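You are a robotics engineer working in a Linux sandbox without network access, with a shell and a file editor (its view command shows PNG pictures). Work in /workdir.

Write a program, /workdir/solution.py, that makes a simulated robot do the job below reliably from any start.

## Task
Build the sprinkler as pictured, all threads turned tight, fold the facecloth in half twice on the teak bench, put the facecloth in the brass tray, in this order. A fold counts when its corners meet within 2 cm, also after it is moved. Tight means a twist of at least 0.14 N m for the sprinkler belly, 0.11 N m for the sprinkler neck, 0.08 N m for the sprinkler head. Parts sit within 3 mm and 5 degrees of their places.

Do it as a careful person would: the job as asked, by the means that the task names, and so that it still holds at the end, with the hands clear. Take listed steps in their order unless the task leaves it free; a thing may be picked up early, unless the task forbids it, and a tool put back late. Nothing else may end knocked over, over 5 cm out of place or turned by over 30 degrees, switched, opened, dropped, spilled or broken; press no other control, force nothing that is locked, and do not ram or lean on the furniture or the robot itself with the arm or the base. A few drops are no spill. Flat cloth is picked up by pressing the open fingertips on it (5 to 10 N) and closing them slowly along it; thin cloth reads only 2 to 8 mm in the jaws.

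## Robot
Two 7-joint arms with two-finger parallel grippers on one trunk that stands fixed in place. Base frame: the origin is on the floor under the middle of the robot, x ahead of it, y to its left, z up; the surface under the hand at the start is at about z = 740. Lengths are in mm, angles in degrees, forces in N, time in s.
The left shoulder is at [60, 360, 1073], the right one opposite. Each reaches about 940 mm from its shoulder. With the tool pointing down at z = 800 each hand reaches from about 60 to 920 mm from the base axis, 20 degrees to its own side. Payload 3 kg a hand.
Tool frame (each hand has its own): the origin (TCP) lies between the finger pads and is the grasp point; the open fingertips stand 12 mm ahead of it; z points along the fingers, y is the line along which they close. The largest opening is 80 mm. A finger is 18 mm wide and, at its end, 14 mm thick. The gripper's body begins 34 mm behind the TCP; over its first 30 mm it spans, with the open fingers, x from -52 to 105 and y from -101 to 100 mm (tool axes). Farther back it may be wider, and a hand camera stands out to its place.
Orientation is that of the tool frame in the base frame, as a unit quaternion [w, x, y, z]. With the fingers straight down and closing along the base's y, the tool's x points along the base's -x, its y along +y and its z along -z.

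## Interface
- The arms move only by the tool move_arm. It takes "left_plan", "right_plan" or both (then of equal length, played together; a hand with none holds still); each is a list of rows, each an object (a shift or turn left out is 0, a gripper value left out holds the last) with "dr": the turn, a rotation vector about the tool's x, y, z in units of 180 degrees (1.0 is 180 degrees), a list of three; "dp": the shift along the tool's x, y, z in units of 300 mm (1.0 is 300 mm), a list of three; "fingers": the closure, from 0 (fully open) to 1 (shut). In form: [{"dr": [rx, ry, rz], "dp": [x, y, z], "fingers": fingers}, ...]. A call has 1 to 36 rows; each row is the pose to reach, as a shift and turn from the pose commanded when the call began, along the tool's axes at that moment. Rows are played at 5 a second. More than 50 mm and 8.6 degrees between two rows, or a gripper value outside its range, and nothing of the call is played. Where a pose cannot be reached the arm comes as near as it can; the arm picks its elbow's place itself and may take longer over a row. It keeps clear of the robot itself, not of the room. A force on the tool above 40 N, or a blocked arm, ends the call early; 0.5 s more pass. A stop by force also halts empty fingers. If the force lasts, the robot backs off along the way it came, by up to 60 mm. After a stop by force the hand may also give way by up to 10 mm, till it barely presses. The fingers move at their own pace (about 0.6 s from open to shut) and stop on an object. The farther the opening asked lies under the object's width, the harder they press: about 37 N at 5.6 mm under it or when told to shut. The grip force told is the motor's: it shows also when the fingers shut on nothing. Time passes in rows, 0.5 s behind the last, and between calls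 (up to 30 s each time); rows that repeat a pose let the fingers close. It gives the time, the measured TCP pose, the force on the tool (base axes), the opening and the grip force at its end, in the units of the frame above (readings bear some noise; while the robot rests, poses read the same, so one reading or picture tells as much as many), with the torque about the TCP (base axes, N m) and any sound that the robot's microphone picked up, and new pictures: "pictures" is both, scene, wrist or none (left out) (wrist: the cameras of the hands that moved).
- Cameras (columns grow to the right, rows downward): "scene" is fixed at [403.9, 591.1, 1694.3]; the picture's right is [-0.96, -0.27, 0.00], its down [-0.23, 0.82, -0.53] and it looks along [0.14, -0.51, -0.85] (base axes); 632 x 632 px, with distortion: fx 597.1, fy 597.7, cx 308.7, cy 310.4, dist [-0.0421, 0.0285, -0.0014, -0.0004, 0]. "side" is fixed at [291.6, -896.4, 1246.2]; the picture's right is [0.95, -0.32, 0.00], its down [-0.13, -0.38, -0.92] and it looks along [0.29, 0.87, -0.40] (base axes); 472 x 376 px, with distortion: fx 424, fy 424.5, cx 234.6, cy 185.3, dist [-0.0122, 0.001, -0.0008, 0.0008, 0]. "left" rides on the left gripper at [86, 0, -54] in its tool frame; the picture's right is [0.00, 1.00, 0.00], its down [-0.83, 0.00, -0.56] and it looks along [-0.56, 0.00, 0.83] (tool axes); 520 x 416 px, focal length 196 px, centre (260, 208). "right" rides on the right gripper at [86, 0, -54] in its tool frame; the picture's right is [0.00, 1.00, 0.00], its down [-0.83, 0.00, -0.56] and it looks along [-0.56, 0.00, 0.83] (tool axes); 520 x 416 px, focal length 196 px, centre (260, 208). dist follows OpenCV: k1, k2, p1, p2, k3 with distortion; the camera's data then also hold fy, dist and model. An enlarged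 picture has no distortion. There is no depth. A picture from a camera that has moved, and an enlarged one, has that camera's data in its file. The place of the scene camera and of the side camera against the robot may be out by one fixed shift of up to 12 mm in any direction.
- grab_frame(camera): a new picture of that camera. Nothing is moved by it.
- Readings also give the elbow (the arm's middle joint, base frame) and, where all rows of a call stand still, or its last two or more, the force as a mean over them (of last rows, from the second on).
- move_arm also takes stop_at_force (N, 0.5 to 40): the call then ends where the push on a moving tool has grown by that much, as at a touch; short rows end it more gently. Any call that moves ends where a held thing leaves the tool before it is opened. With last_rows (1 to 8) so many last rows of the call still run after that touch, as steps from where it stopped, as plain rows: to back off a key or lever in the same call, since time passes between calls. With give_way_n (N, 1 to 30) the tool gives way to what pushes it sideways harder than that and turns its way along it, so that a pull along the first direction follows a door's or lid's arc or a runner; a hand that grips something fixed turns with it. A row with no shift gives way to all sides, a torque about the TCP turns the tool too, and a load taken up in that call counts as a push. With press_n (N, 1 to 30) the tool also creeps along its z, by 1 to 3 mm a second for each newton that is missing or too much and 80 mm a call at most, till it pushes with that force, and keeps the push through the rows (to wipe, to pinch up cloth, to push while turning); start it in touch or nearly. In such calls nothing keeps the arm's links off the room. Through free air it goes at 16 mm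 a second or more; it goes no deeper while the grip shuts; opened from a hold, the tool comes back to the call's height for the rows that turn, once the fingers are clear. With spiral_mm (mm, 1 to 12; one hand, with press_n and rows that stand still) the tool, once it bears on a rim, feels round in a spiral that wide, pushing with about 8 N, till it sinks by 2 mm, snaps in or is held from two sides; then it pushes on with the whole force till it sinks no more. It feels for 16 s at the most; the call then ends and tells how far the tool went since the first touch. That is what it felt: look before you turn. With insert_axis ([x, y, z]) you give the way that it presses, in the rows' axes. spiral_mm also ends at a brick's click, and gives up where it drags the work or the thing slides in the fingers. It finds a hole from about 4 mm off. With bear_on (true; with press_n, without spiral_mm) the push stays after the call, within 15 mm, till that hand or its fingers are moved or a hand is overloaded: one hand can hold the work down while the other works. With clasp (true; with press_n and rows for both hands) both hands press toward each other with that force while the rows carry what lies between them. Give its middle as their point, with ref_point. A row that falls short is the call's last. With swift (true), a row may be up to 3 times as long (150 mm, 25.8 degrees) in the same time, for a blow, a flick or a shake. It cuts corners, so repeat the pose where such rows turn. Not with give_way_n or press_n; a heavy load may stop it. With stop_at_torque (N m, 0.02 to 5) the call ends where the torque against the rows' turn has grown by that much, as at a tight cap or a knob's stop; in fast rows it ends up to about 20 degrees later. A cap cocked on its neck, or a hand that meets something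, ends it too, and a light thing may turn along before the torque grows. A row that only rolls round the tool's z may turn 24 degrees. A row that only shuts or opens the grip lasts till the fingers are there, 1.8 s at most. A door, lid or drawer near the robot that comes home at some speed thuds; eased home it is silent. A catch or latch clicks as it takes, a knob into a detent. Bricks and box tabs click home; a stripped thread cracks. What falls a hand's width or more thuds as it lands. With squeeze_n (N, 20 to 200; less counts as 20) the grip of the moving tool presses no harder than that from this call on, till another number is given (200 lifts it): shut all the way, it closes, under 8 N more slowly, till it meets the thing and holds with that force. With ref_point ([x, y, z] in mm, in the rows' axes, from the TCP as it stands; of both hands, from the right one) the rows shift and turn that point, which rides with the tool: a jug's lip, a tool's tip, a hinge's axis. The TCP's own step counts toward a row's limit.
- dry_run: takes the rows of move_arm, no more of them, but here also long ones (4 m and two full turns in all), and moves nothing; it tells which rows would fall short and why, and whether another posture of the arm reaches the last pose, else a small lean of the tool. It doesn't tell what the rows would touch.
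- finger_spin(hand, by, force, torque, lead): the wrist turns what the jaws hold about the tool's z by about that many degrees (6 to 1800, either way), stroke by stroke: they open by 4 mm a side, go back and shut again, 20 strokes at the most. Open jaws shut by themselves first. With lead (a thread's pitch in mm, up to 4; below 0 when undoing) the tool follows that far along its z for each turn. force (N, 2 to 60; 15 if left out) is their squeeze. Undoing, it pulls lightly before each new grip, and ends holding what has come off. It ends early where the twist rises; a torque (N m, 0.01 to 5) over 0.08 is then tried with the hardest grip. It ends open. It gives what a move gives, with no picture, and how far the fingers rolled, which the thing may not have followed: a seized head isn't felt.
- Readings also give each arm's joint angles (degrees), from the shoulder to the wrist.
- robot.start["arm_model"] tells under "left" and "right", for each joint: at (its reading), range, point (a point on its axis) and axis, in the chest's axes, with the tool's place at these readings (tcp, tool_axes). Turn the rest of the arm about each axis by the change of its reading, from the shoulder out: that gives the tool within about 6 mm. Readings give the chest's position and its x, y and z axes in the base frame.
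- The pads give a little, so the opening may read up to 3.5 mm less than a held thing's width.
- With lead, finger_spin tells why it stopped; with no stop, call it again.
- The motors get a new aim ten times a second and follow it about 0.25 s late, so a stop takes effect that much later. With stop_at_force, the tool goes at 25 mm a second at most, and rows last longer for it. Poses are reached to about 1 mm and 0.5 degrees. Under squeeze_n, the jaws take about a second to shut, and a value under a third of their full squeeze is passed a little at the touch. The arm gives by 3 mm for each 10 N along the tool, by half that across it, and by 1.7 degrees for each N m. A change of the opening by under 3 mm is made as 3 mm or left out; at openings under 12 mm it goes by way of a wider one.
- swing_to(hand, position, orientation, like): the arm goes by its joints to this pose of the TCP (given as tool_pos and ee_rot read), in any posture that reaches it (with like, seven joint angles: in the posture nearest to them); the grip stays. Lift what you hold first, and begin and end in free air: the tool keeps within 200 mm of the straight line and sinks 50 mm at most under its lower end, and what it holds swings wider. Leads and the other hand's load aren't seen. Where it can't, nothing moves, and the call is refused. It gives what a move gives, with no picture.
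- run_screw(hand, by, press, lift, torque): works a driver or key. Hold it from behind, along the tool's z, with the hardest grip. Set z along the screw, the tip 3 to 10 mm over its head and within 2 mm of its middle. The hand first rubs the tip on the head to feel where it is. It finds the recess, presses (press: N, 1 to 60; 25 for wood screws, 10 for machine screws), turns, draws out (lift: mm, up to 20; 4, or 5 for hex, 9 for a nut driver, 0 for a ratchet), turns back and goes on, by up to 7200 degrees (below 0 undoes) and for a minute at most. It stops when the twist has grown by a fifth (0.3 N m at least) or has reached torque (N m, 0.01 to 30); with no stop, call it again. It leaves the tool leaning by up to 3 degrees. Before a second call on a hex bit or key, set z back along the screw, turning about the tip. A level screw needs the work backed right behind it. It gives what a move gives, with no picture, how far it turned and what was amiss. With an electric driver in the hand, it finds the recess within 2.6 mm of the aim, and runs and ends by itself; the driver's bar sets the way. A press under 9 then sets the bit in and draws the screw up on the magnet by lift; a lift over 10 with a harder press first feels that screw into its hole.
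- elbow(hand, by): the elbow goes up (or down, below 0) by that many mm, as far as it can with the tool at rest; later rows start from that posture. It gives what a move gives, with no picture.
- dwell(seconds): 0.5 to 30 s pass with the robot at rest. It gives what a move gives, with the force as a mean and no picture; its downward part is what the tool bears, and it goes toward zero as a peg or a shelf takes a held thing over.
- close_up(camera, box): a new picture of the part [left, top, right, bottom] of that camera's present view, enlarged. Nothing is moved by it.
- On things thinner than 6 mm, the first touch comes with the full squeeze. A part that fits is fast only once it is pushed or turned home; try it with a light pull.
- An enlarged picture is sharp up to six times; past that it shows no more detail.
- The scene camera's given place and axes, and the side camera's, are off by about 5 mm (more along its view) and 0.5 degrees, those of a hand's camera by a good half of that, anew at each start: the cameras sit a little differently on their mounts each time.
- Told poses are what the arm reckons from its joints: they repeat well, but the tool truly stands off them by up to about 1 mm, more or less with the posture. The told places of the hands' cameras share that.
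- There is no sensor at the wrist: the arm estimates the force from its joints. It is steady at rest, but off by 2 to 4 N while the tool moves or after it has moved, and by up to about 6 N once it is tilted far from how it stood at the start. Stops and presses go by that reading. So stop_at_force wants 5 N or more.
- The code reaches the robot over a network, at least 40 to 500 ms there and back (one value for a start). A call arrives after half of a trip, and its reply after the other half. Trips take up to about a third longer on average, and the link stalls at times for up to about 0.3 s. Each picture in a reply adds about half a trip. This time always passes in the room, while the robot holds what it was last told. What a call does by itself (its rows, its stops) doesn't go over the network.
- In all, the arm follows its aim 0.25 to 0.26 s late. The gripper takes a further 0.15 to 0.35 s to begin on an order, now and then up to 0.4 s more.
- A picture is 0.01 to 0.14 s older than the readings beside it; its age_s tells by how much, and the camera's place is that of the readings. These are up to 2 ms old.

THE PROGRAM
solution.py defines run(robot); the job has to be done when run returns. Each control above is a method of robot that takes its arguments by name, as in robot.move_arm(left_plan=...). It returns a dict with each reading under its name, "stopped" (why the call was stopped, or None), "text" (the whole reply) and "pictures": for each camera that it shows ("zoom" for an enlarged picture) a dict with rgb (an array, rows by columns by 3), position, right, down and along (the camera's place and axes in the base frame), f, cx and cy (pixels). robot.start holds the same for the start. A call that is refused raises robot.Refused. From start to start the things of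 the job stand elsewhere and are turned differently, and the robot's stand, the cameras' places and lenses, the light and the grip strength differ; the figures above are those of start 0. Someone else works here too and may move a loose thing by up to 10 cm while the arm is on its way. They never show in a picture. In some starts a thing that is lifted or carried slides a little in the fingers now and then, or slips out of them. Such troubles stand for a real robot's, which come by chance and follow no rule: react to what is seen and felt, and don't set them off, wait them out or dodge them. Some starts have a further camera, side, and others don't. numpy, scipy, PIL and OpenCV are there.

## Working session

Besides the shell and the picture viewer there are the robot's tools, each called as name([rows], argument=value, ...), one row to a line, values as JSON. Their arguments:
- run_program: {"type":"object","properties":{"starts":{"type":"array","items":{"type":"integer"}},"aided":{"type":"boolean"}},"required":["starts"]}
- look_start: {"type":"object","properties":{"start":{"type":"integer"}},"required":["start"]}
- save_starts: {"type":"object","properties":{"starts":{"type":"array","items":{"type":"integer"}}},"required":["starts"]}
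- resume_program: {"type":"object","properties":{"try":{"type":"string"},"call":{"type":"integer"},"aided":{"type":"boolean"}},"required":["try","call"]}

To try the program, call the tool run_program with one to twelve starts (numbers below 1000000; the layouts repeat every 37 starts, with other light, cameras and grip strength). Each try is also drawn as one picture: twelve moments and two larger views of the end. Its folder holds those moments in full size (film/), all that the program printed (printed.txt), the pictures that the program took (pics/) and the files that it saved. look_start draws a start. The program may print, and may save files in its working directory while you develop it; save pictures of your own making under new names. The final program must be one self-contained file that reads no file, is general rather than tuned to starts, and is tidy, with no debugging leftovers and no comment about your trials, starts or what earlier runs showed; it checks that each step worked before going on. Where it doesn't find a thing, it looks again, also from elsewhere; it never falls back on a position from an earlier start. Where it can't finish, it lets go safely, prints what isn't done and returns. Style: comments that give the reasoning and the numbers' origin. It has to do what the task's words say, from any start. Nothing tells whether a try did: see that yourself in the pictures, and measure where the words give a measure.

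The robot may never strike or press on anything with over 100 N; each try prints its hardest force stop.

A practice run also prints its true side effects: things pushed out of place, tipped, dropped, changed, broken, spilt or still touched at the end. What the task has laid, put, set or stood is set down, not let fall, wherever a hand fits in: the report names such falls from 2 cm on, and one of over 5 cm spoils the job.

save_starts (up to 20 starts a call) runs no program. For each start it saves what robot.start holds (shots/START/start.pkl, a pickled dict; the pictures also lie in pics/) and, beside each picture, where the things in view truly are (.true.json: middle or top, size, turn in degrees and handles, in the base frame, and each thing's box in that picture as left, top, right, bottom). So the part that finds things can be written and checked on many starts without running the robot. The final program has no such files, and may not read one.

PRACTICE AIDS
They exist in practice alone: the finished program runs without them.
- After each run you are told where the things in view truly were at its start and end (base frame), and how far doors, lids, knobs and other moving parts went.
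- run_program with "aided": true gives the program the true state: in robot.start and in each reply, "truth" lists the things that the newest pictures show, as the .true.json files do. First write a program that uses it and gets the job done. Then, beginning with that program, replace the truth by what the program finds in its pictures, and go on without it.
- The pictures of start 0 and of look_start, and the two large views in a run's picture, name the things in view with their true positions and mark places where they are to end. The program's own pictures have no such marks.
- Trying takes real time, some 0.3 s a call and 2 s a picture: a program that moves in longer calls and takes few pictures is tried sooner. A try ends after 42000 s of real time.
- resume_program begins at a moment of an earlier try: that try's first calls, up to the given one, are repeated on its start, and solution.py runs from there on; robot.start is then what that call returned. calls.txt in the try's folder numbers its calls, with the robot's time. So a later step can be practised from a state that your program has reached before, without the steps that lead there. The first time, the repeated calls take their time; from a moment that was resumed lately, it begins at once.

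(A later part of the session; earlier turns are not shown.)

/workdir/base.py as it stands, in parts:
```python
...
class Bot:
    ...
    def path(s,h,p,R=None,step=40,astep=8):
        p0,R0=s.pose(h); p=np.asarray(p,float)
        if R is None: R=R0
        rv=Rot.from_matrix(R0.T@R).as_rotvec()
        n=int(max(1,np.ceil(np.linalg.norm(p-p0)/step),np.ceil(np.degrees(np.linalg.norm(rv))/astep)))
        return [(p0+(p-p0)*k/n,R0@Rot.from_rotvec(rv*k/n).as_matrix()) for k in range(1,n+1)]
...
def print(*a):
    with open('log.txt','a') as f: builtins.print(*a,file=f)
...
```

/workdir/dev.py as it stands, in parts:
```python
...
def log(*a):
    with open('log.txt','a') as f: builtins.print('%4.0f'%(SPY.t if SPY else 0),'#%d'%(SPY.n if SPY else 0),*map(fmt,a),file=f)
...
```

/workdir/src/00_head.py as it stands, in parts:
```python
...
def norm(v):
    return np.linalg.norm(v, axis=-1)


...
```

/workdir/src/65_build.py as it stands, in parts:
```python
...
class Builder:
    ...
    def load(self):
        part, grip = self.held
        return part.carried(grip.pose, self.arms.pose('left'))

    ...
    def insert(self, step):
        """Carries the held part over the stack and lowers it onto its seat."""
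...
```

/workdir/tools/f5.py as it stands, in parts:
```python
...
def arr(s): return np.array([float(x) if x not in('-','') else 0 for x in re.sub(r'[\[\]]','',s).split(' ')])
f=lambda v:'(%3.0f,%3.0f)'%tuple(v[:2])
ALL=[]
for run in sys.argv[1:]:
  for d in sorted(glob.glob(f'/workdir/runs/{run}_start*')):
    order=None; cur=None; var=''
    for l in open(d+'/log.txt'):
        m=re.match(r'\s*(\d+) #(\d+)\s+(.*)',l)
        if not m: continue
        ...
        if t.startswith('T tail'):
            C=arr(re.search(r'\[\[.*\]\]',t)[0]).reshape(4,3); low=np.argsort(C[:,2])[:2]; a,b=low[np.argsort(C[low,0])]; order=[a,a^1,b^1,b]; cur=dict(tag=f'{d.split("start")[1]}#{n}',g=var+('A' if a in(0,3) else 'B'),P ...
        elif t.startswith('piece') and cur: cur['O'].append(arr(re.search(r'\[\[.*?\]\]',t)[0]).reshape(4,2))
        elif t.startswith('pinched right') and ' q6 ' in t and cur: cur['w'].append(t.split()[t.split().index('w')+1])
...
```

```bash
cd /workdir; python3 tools/f5.py 064; echo; python3 tools/f5.py 060; echo;  python3 tools/f5.py 056 054; cat tools/p.py
```

```text
A 1#648   ( -3, 17)(-17, -6) |( -6,  4)(-12, -3)( -3, -1) 12 |( -9, 13)( -8,  3)( -3,  3) 16 |(-10, 14)( -9,  3)( -3,  4) 17 8.8 14 DONE
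A 13#582  ( -4, -2)(-14,  0) |( -6, -4)(-14, -9)( -4, -6) 17 |( -1, -1)( -7, -5)( -4,  1)  9 |( -2,  0)( -8, -5)( -4,  2)  9 8 14.3 DONE
A 21#609  ( -4, 10)(-18, -2) |( -6,  5)( -6, -2)( 11, -7) 21 |( -7, 14)( -3,  8)( 12, -2) 25 |( -9, 15)( -4, 10)( 13, -2) 28 7.5 13.4 DONE
A 32#654  ( -2,  4)(-15, -3) 5.4 the scoop missed a
A 32#836  ( -1, -1)(-18, -4) |( -3, -3)(  0, -6)( 15, -3) 18 |(  1, -5)(  3, -8)( 24,-21) 32 |( -1, -4)(  3, -8)( 24,-18) 30 8.4 12.2 DONE
A 33#744  (  0,  7)(-15, -3) |( -3,  0)(-15,  0)( -5,  0) 15 |( -6,  5)(-13,  9)( -6,  6) 16 |( -6,  7)(-14, 10)( -7,  7) 17 8.7 15.2 DONE
A 6#529   ( -2,  4)(-15, -5) |( -4,  0)(-16, -4)( -5,  3) 16 |( 15,  1)(  3, -3)(  2,  6) 15 |( 14,  2)(  1, -2)(  0,  6) 15 6.7 13.3 DONE
A 8#608   ( -6, -1)(-15, -7) |( -7, -5)( -7,-12)( -1, -3) 14 |(-12, -3)( -3,-20)(  0,-11) 20 |(-13, -2)( -4,-21)( -1,-11) 21 6.5 14.6 DONE
B 14#594  ( -1, -6)(-14,  3) |( -3, -6)(-10, -2)(  1,  1) 11 |(  1,  4)( -5,  6)(  0,  9)  9 |( -9,  5)(-13,  7)( -2,  9) 15 8.5 13.7 DONE
B 15#619  ( -1, -8)(-16, -6) |( -2, -7)( -6, -9)(  0, -2) 11 |( -8, 11)( -3,  8)(  0, 12) 14 |(-11, 10)( -8,  9)( -2, 12) 15 8.8 15.5 DONE
B 16#771  (  2, -7)(-13,  4) |( -1, -6)(-10, -4)( -1, -4) 11 |( -8,  4)(-11,  4)( -2,  2) 12 |( -9,  5)(-13,  4)( -3,  2) 14 8.6 14.3 DONE
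B 33#521  (  1, -5)(-16,  6) |(  0, -5)( -1,  5)(  8,  3) 11 8.2 a part of it had t

0A 12#1171 ( -4,  0)(-11, -1) |( -5, -4)(-13, -3)( -3, -3) 13 |( -7,  4)( -6,  4)(  4,  4) 11 8.3 15.2 DONE
0A 25#674  ( -5, -1)(-17,-13) |( -6, -4)( -9,-13)(  5,  2) 21 |(-12, 11)(-10,  3)(  2, 11) 16 6.9 14.9 DONE
0A 31#549  ( -2, -2)(-10, -2) |( -1, -3)(-10, -4)(  1, -7) 11 |(  5,-11)(  0, -7)(  7,-17) 18 11.9 14 DONE
0A 34#722  ( -2,  1)(-12, -3) |( -5, -4)(-12, -9)( -1, -7) 15 |( -7,  2)( -7, -6)(  1, -8) 13 8.7 14.1 DONE
0A 39#861  ( -3, -4)(-13, -4) |( -5, -5)(-16, -6)( -3, -4) 17 |(-11,  5)(-13,  3)(  3, -1) 16 6.8 13.3 DONE
0A 4#561   ( -5,  5)(-13,-10) |( -7,  1)(-16, -2)( -3, -0) 16 |( -9,  9)( -4, -5)(  4, -2) 17 7.2 14 DONE
0A 9#899   ( -4, -4)(-22,-12) its upper layer la
0B 12#899  ( -3, -2)(-13, -2) |( -4, -3)(-11, -3)( -1,  1) 11 9 35 the scoop missed a
0B 24#645  (  1,  3)(-12,  1) |( -1,  0)(-13,  1)(  0, -5) 14 |( -9, 10)(-10, 11)(  4,  2) 17 7.2 15.2 DONE
0B 42#549  (  0, -5)(-11,  0) |( -1, -6)(-10, -3)(  1, -2) 11 |( -2, 12)(  1, 10)(  7,  9) 12 8.2 15.2 DONE
8A 18#630  (  1,  7)(-14, -4) |(  1,  0)(-14, -6)( -4, -4) 16 7.8 36.7 the scoop missed a
8A 24#871  ( -1,  7)(-14, -1) |( -1,  2)(-10, -2)( -2, -5) 10 |( -2,  9)( -3,  3)(  4, -6) 16 8.4 15.6 DONE
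8A 31#764  ( -3, -5)(-14, -8) |( -3, -7)(-21, -8)( -6, -5) 22 |(-10,  2)(-16,  1)(  2, -1) 18 6.4 15.5 DONE
8A 34#565  (  1,  7)(-13,  6) |( -1, -2)(-17, -1)( -6,-10) 17 |( -4, 10)(-12,  5)(  1, -3) 15 8.4 13.8 DONE
8A 42#763  (  1,  7)(-12,  0) |( -1,  0)(-20,  2)( -7, -2) 20 |(  5,  3)( -4,  5)(  9, -3) 15 7.9 15.2 DONE
8A 48#653  ( 11,  3)(-18, 17) |(  7,  3)( -3,  8)(  3, -4) 13 7.9 a part of it had t
8B 18#782  (  0, -3)(-15, -4) |( -3, -1)( -9, -6)(  4, -8) 13 |( -7,  6)(-10, -1)( -4, -6) 12 8 18 DONE
8B 25#892  (  1, -6)(-13, -5) |(  0, -6)(-15, -9)( -7, -2) 17 |( 11,  0)(  1,  2)(  7,  6) 11 7.3 14.5 DONE
8B 39#650  (  0, -5)(-12,  1) |( -2, -6)(-16, -4)( -3, -6) 16 |(  3,  0)( -4, -2)(  1,  1)  7 7.2 14.1 DONE
8B 48#907  (  2, -2)(-11,  3) |(  0, -3)(-14, -4)( -3, -7) 15 |( 10, 11)( -1,  8)(  7,  6) 15 7.5 14.8 DONE
8B 60#880  ( -3, -1)(-15,-13) |( -5, -3)(-15, -4)( -7,  5) 16 |(-12,  5)(-13,  1)( -8, 13) 15 8.3 16.9 DONE
8B 9#692   (  1, -7)(-12, -2) |( -1, -6)(-14, -4)( -4, -2) 15 |( -1, -2)( -9,  2)(  1,  4) 10 8.2 13.5 DONE

A 0#502   ( -3, 14)( -9, -1) |( -5,  7)( -3, 10)( 10, 12) 16 |( -7, 12)( -3,  8)(  3,  6) 14 7.8 14.6 DONE
A 0#732   ( -4, -7)(-16, -4) |( -5, -8)(-10,-11)(  0, -9) 15 |( -9,  1)( -7, -7)( -1,-10) 14 8.6 16.1 DONE
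A 20#659  ( -5,  6)(-11,  0) |( -5,  0)( -7,  0)(  3, -4) 11 |(-11, 12)( -8,  9)(  0,  5) 16 8.5 16.7 DONE
A 27#554  ( -6,-26)(-11,-23) its layers did not
A 28#603  ( -3,  6)(-14, -7) |( -6,  0)(-12, -6)( -3, -2) 13 |( -9, 10)( -8,  0)(  6,  2) 17 8.6 16.9 DONE
A 29#851  (  0, -1)(-12, -3) |(  0, -6)(-17, -2)( -4, -4) 17 7.3 10.1 the scoop missed a
A 31#831  ( -3,  0)(-13, -6) |( -4, -2)(-15, -7)( -4, -3) 17 7.9 13.4 the scoop missed t
A 31#969  ( -1, -3)(-14,-10) |( -2, -6)(-11,-10)( -4, -4) 15 7.4 11.8 the scoop missed t
A 31#1113 ( -5, -4)(-13, -7) |( -5, -5)(-14, -6)( -2, -2) 15 7.6 11 the scoop missed a
A 31#1388 ( -3, -4)(-12, -1) |( -3, -4)(-11, -2)( -3, -3) 11 7.9 10.7 the scoop missed a
A 31#1603 ( -2, -1)(-15, -2) 6.5 the scoop missed a
B 10#717  ( -2, -4)(-15,  0) |( -1, -4)( -9, -1)(  1, -4) 10 |( -1,  0)( -5,  2)( 10, -2) 16 7.8 12.2 DONE
B 20#958  ( -4, -5)(-15,-12) |( -5, -5)(-10, -9)( -3,  2) 13 |( -8,  7)( -6,  2)( -2,  8) 11 8.5 17.4 DONE
B 22#569  ( -2, -5)(-16, -7) |( -3, -5)(-15, -7)( -1, -1) 17 |( -6,  4)( -7,  2)( 10,  2) 17 7.3 14 DONE
B 27#709  ( -2,  1)(-13,  2) |( -3, -1)(-12,  0)( -2, -4) 12 |( -1,  4)(-10,  8)(  7,  2) 18 7.7 18.4 DONE
B 29#641  ( -4, -7)(-17,-10) |( -4, -8)( -6,-14)(  2, -3) 15 |(-11,  3)( -5, -1)(  3,  7) 15 8.4 13.6 DONE
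B 3#592   ( -4, -5)(-14, -1) |( -4, -6)( -4,-12)(  1, -9) 13 |( -7, -4)( -3,-12)(  2, -9) 12 9 14.9 DONE
B 31#487  ( -3, -6)(-13, -0) |( -3, -7)(-15, -8)( -6, -5) 17 7.9 14.6 the scoop missed t
B 31#1725 ( -1, -1)(-13, -2) |( -1, -1)(-15, -1)( -2, -3) 15 7.2 12.4 the scoop missed t
B 31#2161 (  2, -1)(-10,  3) 7 the scoop missed a
B 31#2456 ( -1, -1)(-13, -2) |( -3, -1)(-10,  1)( -4,  2) 10 8.4 10.8 the scoop missed a
# p.py cols w h run:call[~k0~k1][,call...] ...  newest picture at or before that call (k0..k1 = neighbours) -> v/a.png
import pickle,glob,os,cv2,numpy as np,sys
cols,W,H=map(int,sys.argv[1:4]); ims=[]
for a in sys.argv[4:]:
    run,rest=a.split(':'); d=glob.glob(f'/workdir/runs/{run}')[0]; sh=pickle.load(open(d+'/shots.pkl','rb'))
    fs=sorted([f for f in glob.glob(d+'/pics/*.png') if not os.path.basename(f).startswith('000_')],key=lambda f:int(os.path.basename(f).split('_')[0]))[-len(sh):]
    for t in rest.split(','):
        call,*k=map(int,t.split('~')); i0=([j for j,s in enumerate(sh) if s[0]<=call] or [0])[-1]
        for i in range(i0+(k[0] if k else 0),i0+(k[1] if k else 0)+1):
            c=np.zeros((H,W,3),np.uint8)
            if 0<=i<len(fs):
                im=cv2.imread(fs[i]); s=min(W/im.shape[1],H/im.shape[0]); r=cv2.resize(im,None,fx=s,fy=s,interpolation=cv2.INTER_AREA if s<1 else cv2.INTER_CUBIC)[:H,:W]; c[:r.shape[0],:r.shape[1]]=r
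                cv2.putText(c,f'{os.path.basename(d).replace("start","")} #{sh[i][0]}',(3,12),0,0.42,(0,255,255),1)
            ims.append(c)
while len(ims)%cols: ims.append(ims[0]*0)
cv2.imwrite('/workdir/v/a.png',np.vstack([np.hstack(ims[i:i+cols]) for i in range(0,len(ims),cols)]))
```

```bash
cd /workdir && grep -v "out of reach, appr" runs/064_start21/log.txt | tail -32 | cut -c1-220
```

```text
1234 #584    T tail [[383 105 120] [389 0 3] [3 23 3] [-7 93 120]] max 407 open 0.51 top 134
1244 #589   tail [12.8 6.4 0] [411.9 29.6 0] 399.7 3.3 -2.7 0.99 0.98 hang [0.89 1]
1244 #589    T tail [[389 126 121] [398 2 3] [1 2 3] [-2 147 106]] max 426 open 0.59 top 135
1259 #595   tail [13.3 7.8 0] [410.5 30.1 0] 397.8 3.2 -2.8 0.99 0.98 hang [1 1]
1259 #595    T tail [[397 169 9] [398 1 3] [0 1 3] [-1 177 8]] max 436 open 0.83 top 21
1278 #600   pinched left 44 z 14.7 w 6.3 lean 0
1293 #604   pinched right 44 z 15.1 w 6.1 lean 0
1303 #609   tail [-4.1 30.1 0] [394.4 16.8 0] 398.8 4.1 -1.9 0.98 0.98 hang [1 1]
1303 #609    T tail [[399 1 3] [394 112 119] [2 99 119] [2 -1 3]] max 409 open 0.52 top 134
1308 #611    T laid [[399 1 3] [379 39 16] [-5 23 14] [2 -1 3]] max 405 open 0.51 top 30
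1322 #617   piece [[-8 4] [394 1] [-3 135] [401 134]] 1 L [402 404] W [131 133] rough 1
1322 #617    T piece [[400 1 3] [382 -1 8] [-2 9 7] [2 -1 3]] max 402 open 0.52 top 20
1342 #622   pinched right 50 z 16.8 0.47 w 7.5 q6 69.4
1342 #623    T scooped [[363 4 22] [362 4 30] [1 6 7] [5 -4 3]] max 362 open 0.49 top 30
1347 #625    T arch [[195 6 149] [192 5 156] [1 6 7] [5 -4 3]] max 194 open 0.33 top 156
1362 #631   piece [[-1 -8] [197 -6] [6 142] [195 138]] 0.97 L [198 189] W [150 144] rough 1.4
1362 #631    T piece [[14 -4 24] [-3 1 17] [-3 8 4] [3 4 3]] max 21 open 0.28 top 37
1365 #633    tray err [0 0.5] 0
1373 #636   swung [-69.8 49 91 137.4 -58.9 61.5 -11.4] [504.3 -203.1 930.3 71.3 -0.16 0.03]
1375 #638   piece [[-0 -0] [198 -0.51] [9 149] [197 143]] 0.96 L [198 188] W [149 143.5] rough 1.4
1375 #638    T piece [[15 4 24] [-2 9 17] [-2 16 4] [4 11 3]] max 21 open 0.28 top 37
1388 #642   pinched right 78 z 21.3 0.97 w 13.4 q6 46.7
1388 #643    T scooped [[61 1 60] [55 9 29] [57 17 20] [59 15 18]] max 17 open 0.23 top 68
1392 #645   left behind 0
1392 #646    T lifted [[119 2 178] [112 10 148] [116 18 138] [117 17 136]] max 16 open 0.13 top 179
1416 #655   piece [[-11 13] [180 -8] [2 156] [194 137]] 0.98 L [191 192] W [143 145] rough 1.4
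1416 #655    T piece [[-1 20 30] [-16 30 20] [-20 36 10] [-13 22 7]] max 25 open 0.27 top 43
1426 #661   piece [[-5 5] [190 -2] [-1 146] [193 142]] 0.98 L [195 194] W [141 144] rough 1.4
1426 #661    T piece [[8 6 26] [-9 18 20] [-14 23 11] [-5 8 7]] max 28 open 0.27 top 43
1429 #663    tray err [0 0.5] 0
1429 #663 DONE
1437 #667 PRINT Done.
```

```bash
cd /workdir && args=""; for s in 21 32 8 1 13 6 14 15 16 33; do n=$(grep "   piece" runs/064_start$s/log.txt | tail -1 | sed 's/.*#\([0-9]*\) .*/\1/'); args="$args 064_start$s:$n"; done; echo $args; python3 tools/p.py 4 480 400 $args
```

```text
064_start21:661 064_start32:889 064_start8:661 064_start1:700 064_start13:634 064_start6:583 064_start14:646 064_start15:671 064_start16:823 064_start33:796
```

View /workdir/v/a.png

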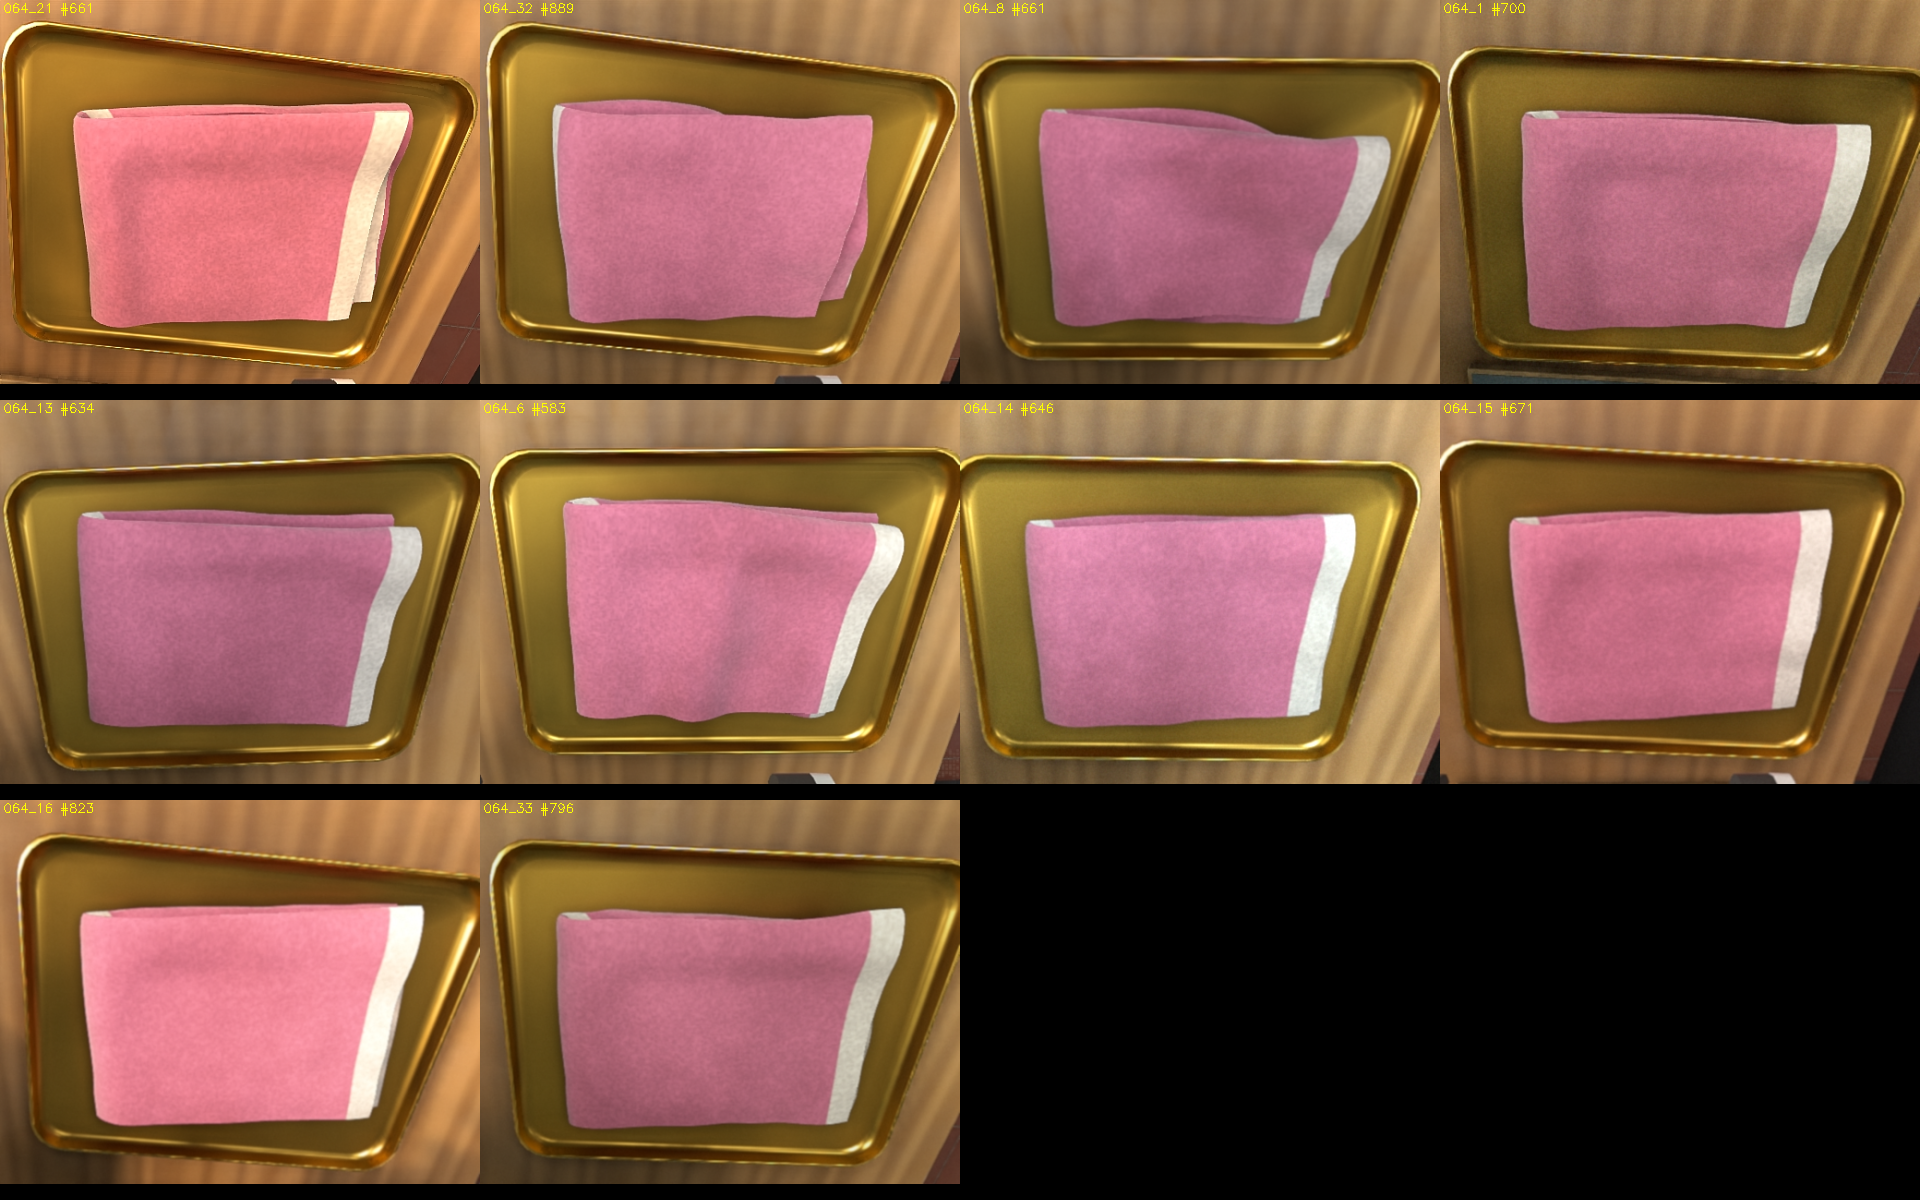

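```bash
cd /workdir && cat > tools/f12.py <<'E'
# f12.py RUN...: fold-2 details
import sys,glob,re,numpy as np
def arr(s): return np.array([float(x) if x not in('-','') else 0 for x in re.sub(r'[\[\]]','',s).split(' ')])
f=lambda v:'(%3.0f,%3.0f)'%tuple(v[:2]); g=lambda v:'(%3.0f,%3.0f,%3.0f)'%tuple(v)
for run in sys.argv[1:]:
  for d in sorted(glob.glob(f'/workdir/runs/{run}_start*')):
    s=None
    for l in open(d+'/log.txt'):
        m=re.match(r'\s*(\d+) #(\d+)\s+(.*)',l)
        if not m: continue
        n,t=m[2],m[3]
        get=lambda:arr(re.search(r'\[\[.*\]\]',t)[0]).reshape(4,3)
        if t.startswith('T tail'):
            C=get(); low=np.argsort(C[:,2])[:2]; a,b=low[np.argsort(C[low,0])]; order=[a,a^1,b^1,b]; st=0; s=f'{run} {d.split("start")[1]:>3}#{n:4} '+('A' if a in(0,3) else 'B')
        elif t.startswith('piece'): O=arr(re.search(r'\[\[.*?\]\]',t)[0]).reshape(4,2)
        elif t.startswith('T piece') and s:
            C=get()[order]
            if st==0: s+=' end '+f(C[3])+f(C[2]); st=1
            elif st==3: s+=' land '+''.join(f(c) for c in C)+' out '+f(O[0])+f(O[1]); print(s); s=None
        elif t.startswith('pinched right') and ' q6 ' in t and s: x=t.split(); s+=f' z{x[4]:>5}{x[5]:>6} w{x[7]:>4}'
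        elif t.startswith('T scooped') and s and st==1: C=get()[order]; s+=' sc'+g(C[3])+g(C[2]); st=2
        elif t.startswith('T arch') and s: C=get()[order]; s+=' arch %3.0f %3.0f'%(C[3][2],C[2][2]); st=3
E
python3 tools/f12.py 064 060 056 054
```

```text
064   1#648  A end (397,  3)(380, -3) z 16.2    -2 w 8.8 sc(361,  4,  4)(356,  1, 33) arch 132 160 land (  1,  3)( -5,  7)(-11, -0)( -2,  2) out ( -7, -2)(194, -7)
064  13#582  A end (398,  2)(384,  2) z 17.1  -1.1 w   8 sc(361,  4, 26)(356,  3, 36) arch 152 162 land (  4,  5)( -2,  1)(-10, -4)( -0, -1) out ( -6, -2)(193, -1)
064  14#594  B end (397,  3)(383,  6) z   17    -3 w 8.5 sc(361,  5,  5)(365,  5, 32) arch 135 163 land (  1,  5)( -2, -1)( -9,  3)(  2,  6) out ( -5, -0)(194, -0)
064  15#619  B end (397,  1)(381, -5) z   17  -1.7 w 8.8 sc(362,  3,  8)(360, -4, 32) arch 135 160 land ( -2,  4)( -4, -3)( -8, -5)( -2,  2) out ( -8, -2)(193, -2)
064  16#771  B end (396,  3)(383,  7) z 17.2  -3.3 w 8.6 sc(359,  6,  5)(363,  3, 32) arch 134 161 land ( -1,  7)( -1,  1)(-11,  3)( -1,  3) out ( -7, -3)(195, -1)
064  21#609  A end (400,  1)(382, -1) z 16.8  0.47 w 7.5 sc(363,  4, 22)(362,  4, 30) arch 149 156 land (  3,  4)( -3,  8)( -3,  1)( 14, -4) out ( -1, -8)(197, -6)
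064  32#836  A end (397, -0)(379, -4) z 17.3  -2.1 w 8.4 sc(363,  6,  5)(352, -8, 24) arch 134 147 land (  1, -2)( -2, -5)(  1, -8)( 16, -5) out ( -2,-11)(199,-12)
064  33#521  B end (396,  3)(380,  9) z   17  -2.7 w 8.2 sc(360,  5,  6)(358, 13, 21) arch 134 148 land (  1,  7)(  1,  2)( -0, 12)(  9, 10) out ( -2,  3)(194, -2)
064  33#744  A end (398,  2)(383, -1) z 16.9  -2.6 w 8.7 sc(363,  2,  5)(356,  4, 33) arch 134 161 land (  3,  3)( -0,  3)(-11,  3)( -2,  3) out ( -8, -1)(193, -6)
064   6#529  A end (398,  2)(383, -3) z   17    -2 w 6.7 sc(361,  4,  4)(362,  1, 32) arch 132 159 land (  5,  1)(  1,  1)(-11, -2)(  1,  5) out ( -8,  1)(192, -7)
064   8#608  A end (396,  2)(381, -5) z 16.9    -1 w 6.5 sc(358,  4,  9)(354,  0, 35) arch 136 157 land (  1,  1)( -6, -4)( -6,-11)(  1, -2) out ( -4, -7)(191,-10)
060  12#899  B end (399,  9)(386,  7) z 16.8  -1.9 w   9 sc(365, 14, 13)(365,  5, 28) arch 142 157 land (  2,  8)( -2,  5)( -9,  5)(  1,  9) out ( -5,  2)(195,  2)
060  12#1171 A end (399,  2)(388,  1) z 17.3  -3.2 w 8.3 sc(362,  6, 11)(369, 11, 12) arch 141 143 land (  3,  5)( -2,  1)(-10,  2)( -0,  2) out ( -8, -1)(193, -4)
060  18#630  A end (399,  3)(385, -1) z 16.9  -2.9 w 7.8 sc(364,  4,  7)(363,  2, 34) arch 137 164 land (  2,  7)(  3,  7)(-13,  1)( -3,  2) out ( -9, -0)(192, -7)
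060  18#782  B end (398,  4)(383,  0) z 16.7  -1.7 w   8 sc(365,  9, 15)(364,  5, 30) arch 142 153 land (  2,  9)( -1,  8)( -7,  3)(  6,  1) out ( -3,  1)(197,  1)
060  24#645  B end (394,  4)(382,  5) z 16.5  -2.7 w 7.2 sc(357,  5,  6)(358,  6, 35) arch 135 164 land ( -1,  9)( -2,  9)(-14, 10)( -1,  4) out (-11,  1)(192,  1)
060  24#871  A end (395,  3)(381,  2) z 16.9  -2.7 w 8.4 sc(359,  3,  8)(351,  6, 33) arch 138 163 land ( -1,  8)( -2, 10)(-11,  6)( -3,  3) out ( -6, -0)(193,  2)
060  25#674  A end (398,  2)(381,-11) z 16.8    -2 w 6.9 sc(362,  4,  6)(373,-11, 28) arch 136 159 land (  2,  3)( -4, -1)( -7,-10)(  7,  5) out ( -5, -6)(197, -6)
060  25#892  B end (397,  2)(384, -3) z   17  -2.6 w 7.3 sc(362,  4,  7)(359, -6, 30) arch 137 159 land (  3,  4)(  3, -3)(-12, -4)( -4,  2) out ( -8, -1)(193, -7)
060  31#549  A end (396,  4)(386,  2) z 16.9  -3.3 w11.9 sc(365,  5,  6)(367,  4, 24) arch 135 161 land (  0,  9)( -1,  7)(-10,  7)(  1,  3) out ( -7,  1)(192, -1)
060  31#764  A end (396,  1)(382, -7) z 16.8  -2.8 w 6.4 sc(361,  2,  7)(363, -5, 35) arch 136 164 land (  1,  4)( -3, -3)(-21, -3)( -5, -0) out (-16, -2)(188,-10)
060  34#565  A end (396,  2)(383,  8) z 17.1  -3.3 w 8.4 sc(361,  3,  6)(364,  8, 34) arch 135 164 land (  3, 11)(  2,  9)(-14, 10)( -3,  1) out (-11, -0)(192, -1)
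060  34#722  A end (398,  7)(386,  4) z 16.8  -2.9 w 8.7 sc(363, 11, 13)(366,  5, 29) arch 142 160 land (  3, 11)( -2,  7)( -9,  2)(  2,  4) out ( -7,  0)(195,  2)
060  39#650  B end (397,  7)(385,  8) z 17.5  -3.5 w 7.2 sc(359,  7,  4)(363,  7, 33) arch 133 161 land (  1,  9)( -1,  4)(-15,  6)( -2,  4) out ( -8,  3)(191,  2)
060  39#861  A end (398,  5)(385,  1) z 17.4  -3.2 w 6.8 sc(359,  4,  7)(365,  3, 35) arch 136 165 land (  2,  6)( -3,  0)(-14,  0)( -1,  2) out (-10,  3)(193, -1)
060   4#561  A end (396,  3)(383, -7) z 16.9  -2.3 w 7.2 sc(360,  4,  5)(368, -5, 30) arch 135 161 land (  4,  1)( -3,  2)(-12, -1)(  1,  1) out ( -7,  1)(197, -8)
060  42#549  B end (395,  4)(384,  4) z 16.6  -3.1 w 8.2 sc(359,  7,  5)(365,  4, 34) arch 134 162 land ( -1,  7)( -2,  1)(-11,  4)(  0,  5) out ( -8, -0)(193, -2)
060  42#763  A end (397,  3)(385,  3) z 16.5    -3 w 7.9 sc(361,  4,  5)(359,  5, 35) arch 135 163 land (  3,  7)(  2,  7)(-17,  9)( -4,  5) out (-11,  1)(191, -5)
060  48#653  A end (395,  4)(377, 21) z 16.9  -1.3 w 7.9 sc(356,  4,  7)(359, 14, 25) arch 132 152 land ( -2, 13)(  5, 16)( -5, 21)(  1,  9) out ( -2,  7)(193,  6)
060  48#907  B end (396,  4)(385,  7) z 16.8  -2.7 w 7.5 sc(359,  4,  3)(364,  4, 32) arch 131 161 land (  1,  8)(  1,  5)(-13,  4)( -2,  1) out ( -8, -2)(192, -2)
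060  60#880  B end (396,  5)(381, -8) z   17  -2.6 w 8.3 sc(360,  6,  6)(357, -3, 36) arch 137 165 land (  4, -1)( -1, -4)(-11, -5)( -3,  4) out ( -8, -3)(195, -3)
060   9#692  B end (398,  0)(386, -2) z 16.2  -2.3 w 8.2 sc(362,  1,  6)(358, -0, 33) arch 134 159 land (  2,  3)(  1, -3)(-12, -1)( -2,  0) out ( -8, -5)(192, -8)
056   0#502  A end (389,  3)(380,  2) z 17.2  -2.7 w 7.8 sc(352,  6,  8)(352,  7, 11) arch 138 141 land ( -5, -3)( -9,  4)( -7,  6)(  6,  9) out ( -8,  6)(189, -3)
056   0#732  A end (395,  0)(379, -4) z   17    -2 w 8.6 sc(363,  4, 10)(360, -5, 24) arch 139 154 land (  3,  9)( -2,  1)( -7, -2)(  3,  1) out ( -4, -2)(195, -1)
056  10#717  B end (397,  5)(382,  5) z 18.2  -3.1 w 7.8 sc(360,  7,  6)(364,  6, 33) arch 134 160 land (  0,  9)( -1,  5)( -9,  8)(  1,  5) out ( -7,  3)(195,  2)
056  20#659  A end (390,  4)(379,  4) z 17.2  -3.5 w 8.5 sc(354,  4,  6)(358,  6, 34) arch 135 164 land ( -4,  8)( -9,  8)(-11,  8)( -1,  4) out ( -5,  4)(191,  1)
056  20#958  B end (396,  2)(381,-10) z 17.1  -2.6 w 8.5 sc(362,  3,  7)(361,-10, 31) arch 136 160 land (  2,  1)( -3, -4)( -7, -8)( -1,  3) out ( -4, -4)(196, -3)
056  22#569  B end (398,  1)(382, -6) z 15.2  -1.1 w 7.3 sc(361,  4,  5)(357, -5, 32) arch 133 161 land (  3,  2)(  0, -3)(-12, -5)(  2,  0) out ( -8, -3)(193, -7)
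056  27#709  B end (394,  1)(381,  3) z 17.1  -3.3 w 7.7 sc(357,  3,  3)(355,  5, 35) arch 133 162 land (  1,  7)( -2,  6)(-11,  7)( -1,  3) out ( -6,  1)(192, -1)
056  28#603  A end (396,  2)(382, -5) z 16.6  -2.5 w 8.6 sc(361,  5,  6)(357,  3, 35) arch 135 162 land (  2,  5)( -4,  5)(-10, -1)( -1,  2) out ( -7,  0)(194, -5)
056  29#641  B end (400,  1)(383, -9) z 16.9  -2.2 w 8.4 sc(364,  3,  4)(358,-11, 28) arch 132 159 land (  3,  4)( -1, -4)( -3,-10)(  5,  1) out ( -4, -6)(195, -6)
056  29#851  A end (400,  4)(388,  1) z 17.1  -3.1 w 7.3 sc(365,  4,  7)(371,  3, 33) arch 137 165 land (  3,  6)(  3,  1)(-14,  5)( -1,  3) out (-11,  2)(193, -5)
056   3#592  B end (397,  7)(383,  6) z 18.3  -2.2 w   9 sc(361,  8,  5)(360,  3, 28) arch 133 156 land (  0, 12)( -4,  6)( -4,  0)(  1,  3) out ( -5,  0)(192, -0)
056  31#487  B end (398,  0)(385, -0) z 16.8  -2.1 w 7.9 sc(363,  2,  5)(359, -5, 28) arch 133 156 land (  5,  5)(  2, -2)(-10, -3)( -1,  0) out ( -7, -2)(194, -4)
056  31#831  A end (397,  2)(384, -4) z 16.6  -2.5 w 7.9 sc(362,  2,  7)(359, -0, 36) arch 136 164 land (  3,  5)( -1,  3)(-12, -2)(  0,  2) out ( -8, -0)(193, -4)
056  31#969  A end (397, -1)(383,-11) z 16.6  -2.4 w 7.4 sc(365,  2,  7)(368, -8, 31) arch 137 161 land (  2,  1)(  0, -4)(-10, -8)( -2, -2) out ( -8, -4)(193,-13)
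056  31#1113 A end (397, -0)(384, -7) z 16.8  -2.9 w 7.6 sc(364,  2,  6)(362, -5, 37) arch 137 166 land (  1,  3)( -4, -2)(-13, -3)( -1,  1) out ( -9, -1)(193, -6)
056  31#1388 A end (396,  4)(384,  3) z 16.6  -2.3 w 7.9 sc(360,  3,  4)(358,  4, 34) arch 133 162 land (  2,  6)( -1,  2)( -9,  4)( -1,  3) out ( -7, -0)(194, -3)
056  31#1725 B end (397, -0)(384, -2) z 16.9  -2.4 w 7.2 sc(362,  3,  6)(362,  2, 34) arch 135 163 land (  2,  4)(  1,  3)(-13,  3)(  0,  1) out ( -8, -1)(192, -9)
056  31#2456 B end (397,  4)(384,  2) z 16.8  -1.9 w 8.4 sc(361,  8,  4)(356,  6, 30) arch 134 159 land (  3,  5)( -0,  4)( -7,  6)( -1,  6) out ( -5,  3)(195, -1)
```

```bash
cd /workdir && cat > tools/f13.py <<'E'
# f13.py RUN...: 3D layer offsets at the end, and the estimate from bottom, top and outline
import sys; sys.path.insert(0,'tools')
from f5 import *
g=lambda v:'(%3.0f,%3.0f,%3.0f)'%tuple(v)
rows=[]
for c in ALL:
    P=c['P']
    if len(P)<4: continue
    Q=P[-1]; B,T,O=Q[0,:2],Q[3,:2],Q[:,:2].min(0); est=max(np.linalg.norm(B-T),np.linalg.norm(B-O),np.linalg.norm(T-O))
    pairs=[np.linalg.norm(Q[i]-Q[j]) for i,j in((0,1),(2,3),(0,3),(1,2))]
    rows.append((pdist(Q[:,:2]).max(),f"{c['tag']:8s} bench z {P[2][:,2]-P[2][0,2]} end "+''.join(g(q-Q[0]) for q in Q[1:])+' 2D %2.0f est %2.0f 3D %2.0f cen3 %2.0f'%(pdist(Q[:,:2]).max(),est,pdist(Q).max(),np.linalg.norm(Q-Q.mean(0),axis=1).max())+' pairs3 '+' '.join('%2.0f'%p for p in pairs)+(' pat' if len(P)>4 else '')))
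for r in sorted(rows): print(r[1])
E
python3 tools/f13.py 064 060 056; python3 - <<'E'
import json,glob
import numpy as np
t=json.load(open(glob.glob('/workdir/shots/3/pics/*scene*.true.json')[0]))
print(t if isinstance(t,dict) and len(str(t))<3000 else str(t)[:3000])
E
```

```text
39#650   bench z [ 0.  6.  6. 25.] end (  3,  0,  6)( -4, -2, 14)(  1,  1, 33) 2D  7 est  6 3D 33 cen3 20 pairs3  7 20 33 11
13#582   bench z [ 0.  5.  9. 18.] end ( -2,  0,  5)( -8, -5, 10)( -4,  2, 18) 2D  9 est  9 3D 19 cen3 10 pairs3  5 11 19  9 pat
9#692    bench z [ 0.  5.  9. 26.] end ( -1, -2,  6)( -9,  2, 10)(  1,  4, 20) 2D 10 est 12 3D 20 cen3 12 pairs3  6 14 20 10
20#958   bench z [ 0.  5. 10. 26.] end ( -8,  7,  0)( -6,  2,  8)( -2,  8, 27) 2D 11 est 10 3D 28 cen3 19 pairs3 11 20 28 10
12#1171  bench z [ 0.  5. 19. 21.] end ( -7,  4,  2)( -6,  4, 11)(  4,  4, 19) 2D 11 est 12 3D 20 cen3 13 pairs3  8 13 20  9
25#892   bench z [ 0.  6.  5. 24.] end ( 11,  0,  6)(  1,  2, 15)(  7,  6, 37) 2D 11 est  9 3D 38 cen3 23 pairs3 13 23 38 14
42#549   bench z [ 0.  6. 11. 25.] end ( -2, 12,  5)(  1, 10, 22)(  7,  9, 36) 2D 12 est 13 3D 38 cen3 21 pairs3 13 15 38 17
18#782   bench z [ 0.  5. 11. 19.] end ( -7,  6,  0)(-10, -1,  5)( -4, -6, 17) 2D 12 est 12 3D 21 cen3 13 pairs3  9 14 18  9
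3#592    bench z [ 0.  4. 12. 26.] end ( -7, -4,  3)( -3,-12, 11)(  2, -9, 23) 2D 12 est 14 3D 25 cen3 15 pairs3  9 13 25 12
34#722   bench z [ 0.  5. 14. 23.] end ( -7,  2,  3)( -7, -6,  8)(  1, -8, 17) 2D 13 est 11 3D 19 cen3 12 pairs3  8 12 19  9
0#732    bench z [ 0.  7. 12. 22.] end ( -9,  1,  4)( -7, -7,  9)( -1,-10, 16) 2D 14 est 13 3D 19 cen3 11 pairs3 10 10 19 10
16#771   bench z [ 0.  5. 13. 27.] end ( -9,  5,  1)(-13,  4,  8)( -3,  2, 19) 2D 14 est 13 3D 19 cen3 12 pairs3 10 15 19  8 pat
0#502    bench z [ 0.  4. 24. 22.] end ( -7, 12,  4)( -3,  8, 11)(  3,  6, 21) 2D 14 est 12 3D 22 cen3 13 pairs3 14 12 22  9
29#641   bench z [ 0.  5. 10. 29.] end (-11,  3,  3)( -5, -1, 13)(  3,  7, 25) 2D 15 est 16 3D 26 cen3 17 pairs3 12 16 26 12
6#529    bench z [ 0.  5.  9. 18.] end ( 14,  2,  6)(  1, -2,  6)(  0,  6, 13) 2D 15 est  8 3D 16 cen3 10 pairs3 15 11 14 14 pat
14#594   bench z [ 0.  5. 12. 29.] end ( -9,  5,  3)(-13,  7,  9)( -2,  9, 18) 2D 15 est 14 3D 20 cen3 12 pairs3 11 14 20  7 pat
15#619   bench z [ 0.  5. 11. 27.] end (-11, 10,  0)( -8,  9, 10)( -2, 12, 20) 2D 15 est 15 3D 23 cen3 14 pairs3 15 12 23 10 pat
48#907   bench z [ 0.  6. 10. 26.] end ( 10, 11,  8)( -1,  8, 18)(  7,  6, 37) 2D 15 est 10 3D 38 cen3 21 pairs3 17 21 38 15
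34#565   bench z [ 0.  5.  9. 22.] end ( -4, 10,  4)(-12,  5,  6)(  1, -3, 23) 2D 15 est 13 3D 24 cen3 17 pairs3 11 23 23 10
42#763   bench z [ 0.  6. 10. 19.] end (  5,  3,  5)( -4,  5,  8)(  9, -3, 20) 2D 15 est 13 3D 22 cen3 14 pairs3  8 19 22 10
60#880   bench z [ 0.  5. 13. 24.] end (-12,  5,  0)(-13,  1, 10)( -8, 13, 17) 2D 15 est 15 3D 23 cen3 13 pairs3 13 15 23 11
10#717   bench z [ 0.  6.  9. 23.] end ( -1,  0,  6)( -5,  2, 10)( 10, -2, 22) 2D 16 est 15 3D 24 cen3 16 pairs3  6 20 24  6
24#871   bench z [ 0.  5. 10. 18.] end ( -2,  9,  4)( -3,  3,  8)(  4, -6, 19) 2D 16 est  7 3D 22 cen3 14 pairs3 10 16 20  7
20#659   bench z [ 0.  5. 12. 22.] end (-11, 12,  3)( -8,  9, 11)(  0,  5, 21) 2D 16 est 12 3D 22 cen3 13 pairs3 17 13 22  9
25#674   bench z [ 0.  5. 12. 21.] end (-12, 11,  0)(-10,  3, 14)(  2, 11, 26) 2D 16 est 18 3D 30 cen3 18 pairs3 16 19 28 16
39#861   bench z [ 0.  5. 11. 19.] end (-11,  5,  2)(-13,  3,  7)(  3, -1, 18) 2D 16 est 16 3D 22 cen3 14 pairs3 12 20 18  6
24#645   bench z [ 0.  9. 14. 22.] end ( -9, 10,  4)(-10, 11,  9)(  4,  2, 21) 2D 17 est 14 3D 23 cen3 15 pairs3 14 21 21  5
22#569   bench z [ 0.  5.  9. 26.] end ( -6,  4,  3)( -7,  2, 12)( 10,  2, 22) 2D 17 est 17 3D 25 cen3 17 pairs3  8 20 24  9
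28#603   bench z [ 0.  5. 12. 21.] end ( -9, 10,  3)( -8,  0,  9)(  6,  2, 19) 2D 17 est 15 3D 23 cen3 14 pairs3 14 17 20 12
4#561    bench z [ 0.  4. 13. 21.] end ( -9,  9,  4)( -4, -5, 10)(  4, -2, 20) 2D 17 est 13 3D 23 cen3 13 pairs3 13 13 20 16
1#648    bench z [ 0.  4. 12. 22.] end (-10, 14,  4)( -9,  3,  9)( -3,  4, 16) 2D 17 est 10 3D 18 cen3 11 pairs3 18  9 17 12 pat
33#744   bench z [ 0.  5. 10. 20.] end ( -6,  7,  5)(-14, 10,  7)( -7,  7, 18) 2D 17 est 14 3D 21 cen3 12 pairs3 10 13 21  9 pat
27#709   bench z [ 0.  5.  9. 22.] end ( -1,  4,  9)(-10,  8, 20)(  7,  2, 34) 2D 18 est 17 3D 35 cen3 20 pairs3 10 23 35 15
31#764   bench z [ 0.  5. 12. 20.] end (-10,  2,  4)(-16,  1, 10)(  2, -1, 23) 2D 18 est 18 3D 23 cen3 16 pairs3 11 22 23  9
31#549   bench z [ 0.  5. 10. 23.] end (  5,-11,  4)(  0, -7, 10)(  7,-17, 18) 2D 18 est 18 3D 26 cen3 14 pairs3 13 15 26  9
8#608    bench z [ 0.  4.  7. 20.] end (-13, -2,  3)( -4,-21,  2)( -1,-11, 16) 2D 21 est 25 3D 21 cen3 13 pairs3 13 17 19 21 pat
21#609   bench z [ 0.  1. 14. 21.] end ( -9, 15,  4)( -4, 10, 13)( 13, -2, 19) 2D 28 est 22 3D 32 cen3 18 pairs3 18 22 23 11 pat
32#836   bench z [ 0.  5. 14. 28.] end ( -1, -4,  4)(  3, -8, 10)( 24,-18, 17) 2D 30 est 30 3D 34 cen3 22 pairs3  6 24 34  8 pat
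{'time_s': 0.0, 'things': [{'name': 'sprinkler foot', 'centre': [574.0, 222.0, 769.0], 'size': [72.0, 72.0, 38.0], 'yaw': 83.0, 'tilt': 0, 'foot_top_z': [750.0, 788.0], 'box': [388, 228, 424, 253]}, {'name': 'sieve thimble', 'centre': [436.0, 353.0, 762.0], 'size': [20.0, 20.0, 24.0], 'yaw': -24.0, 'tilt': 0, 'foot_top_z': [750.0, 774.0], 'box': [368, 194, 377, 205]}, {'name': 'petal collar', 'centre': [395.0, 175.0, 751.0], 'size': [29.0, 29.0, 10.0], 'yaw': -55.0, 'tilt': 27, 'foot_top_z': [738.0, 765.0], 'box': [313, 227, 327, 238]}, {'name': 'sprinkler belly', 'centre': [660.0, 301.0, 776.0], 'size': [57.0, 57.0, 72.0], 'yaw': -102.0, 'tilt': 99, 'foot_top_z': [732.0, 819.0], 'box': [442, 211, 474, 241]}, {'name': 'sprinkler neck', 'centre': [514.0, 320.0, 761.0], 'size': [31.0, 31.0, 108.0], 'yaw': -154.0, 'tilt': 96, 'foot_top_z': [741.0, 782.0], 'box': [374, 205, 423, 220]}, {'name': 'sprinkler head', 'centre': [405.0, 266.0, 763.0], 'size': [26.0, 26.0, 26.0], 'yaw': -143.0, 'tilt': 0, 'foot_top_z': [750.0, 776.0], 'box': [338, 205, 350, 218]}, {'name': 'facecloth', 'centre': [720.0, -393.0, 761.0], 'corners': [[623.0, -320.0, 775.0], [624.0, -464.0, 745.0], [801.0, -438.0, 763.0], [848.0, -368.0, 757.0]], 'top_z': 797.0, 'own_corners': [[650.0, -307.0, 765.0], [737.0, -280.0, 743.0], [749.0, -327.0, 748.0], [624.0, -464.0, 745.0]], 'lies_open': 0.27, 'box': [236, 414, 434, 555]}, {'name': 'teak bench', 'top': [733.0, 128.0, 740.0], 'size': [1295.0, 780.0], 'yaw': -90.0}, {'name': 'towel tray', 'top': [544.0, -35.0, 744.0], 'size': [204.0, 274.0], 'yaw': -72.0}, {'name': 'sprinkler board', 'centre': [550.0, 270.0, 745.0], 'size': [220.0, 300.0, 10.0], 'yaw': -89.0, 'tilt': 0, 'foot_top_z': [740.0, 750.0], 'box': [320, 197, 485, 279]}, {'name': 'brass tray', 'centre':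 [544.0, -35.0, 749.0], 'size': [210.0, 280.0, 18.0], 'yaw': -72.0, 'tilt': 0, 'foot_top_z': [740.0, 758.0], 'box': [249, 263, 418, 355]}, {'name': 'sprinkler leaflet', 'centre': [862.0, 198.0, 873.0], 'size': [420.0, 193.0, 265.0], 'yaw': -86.0, 'tilt': 0, 'foot_top_z': [740.0, 1005.0], 'box': [465, 125, 625, 381]}]}
```

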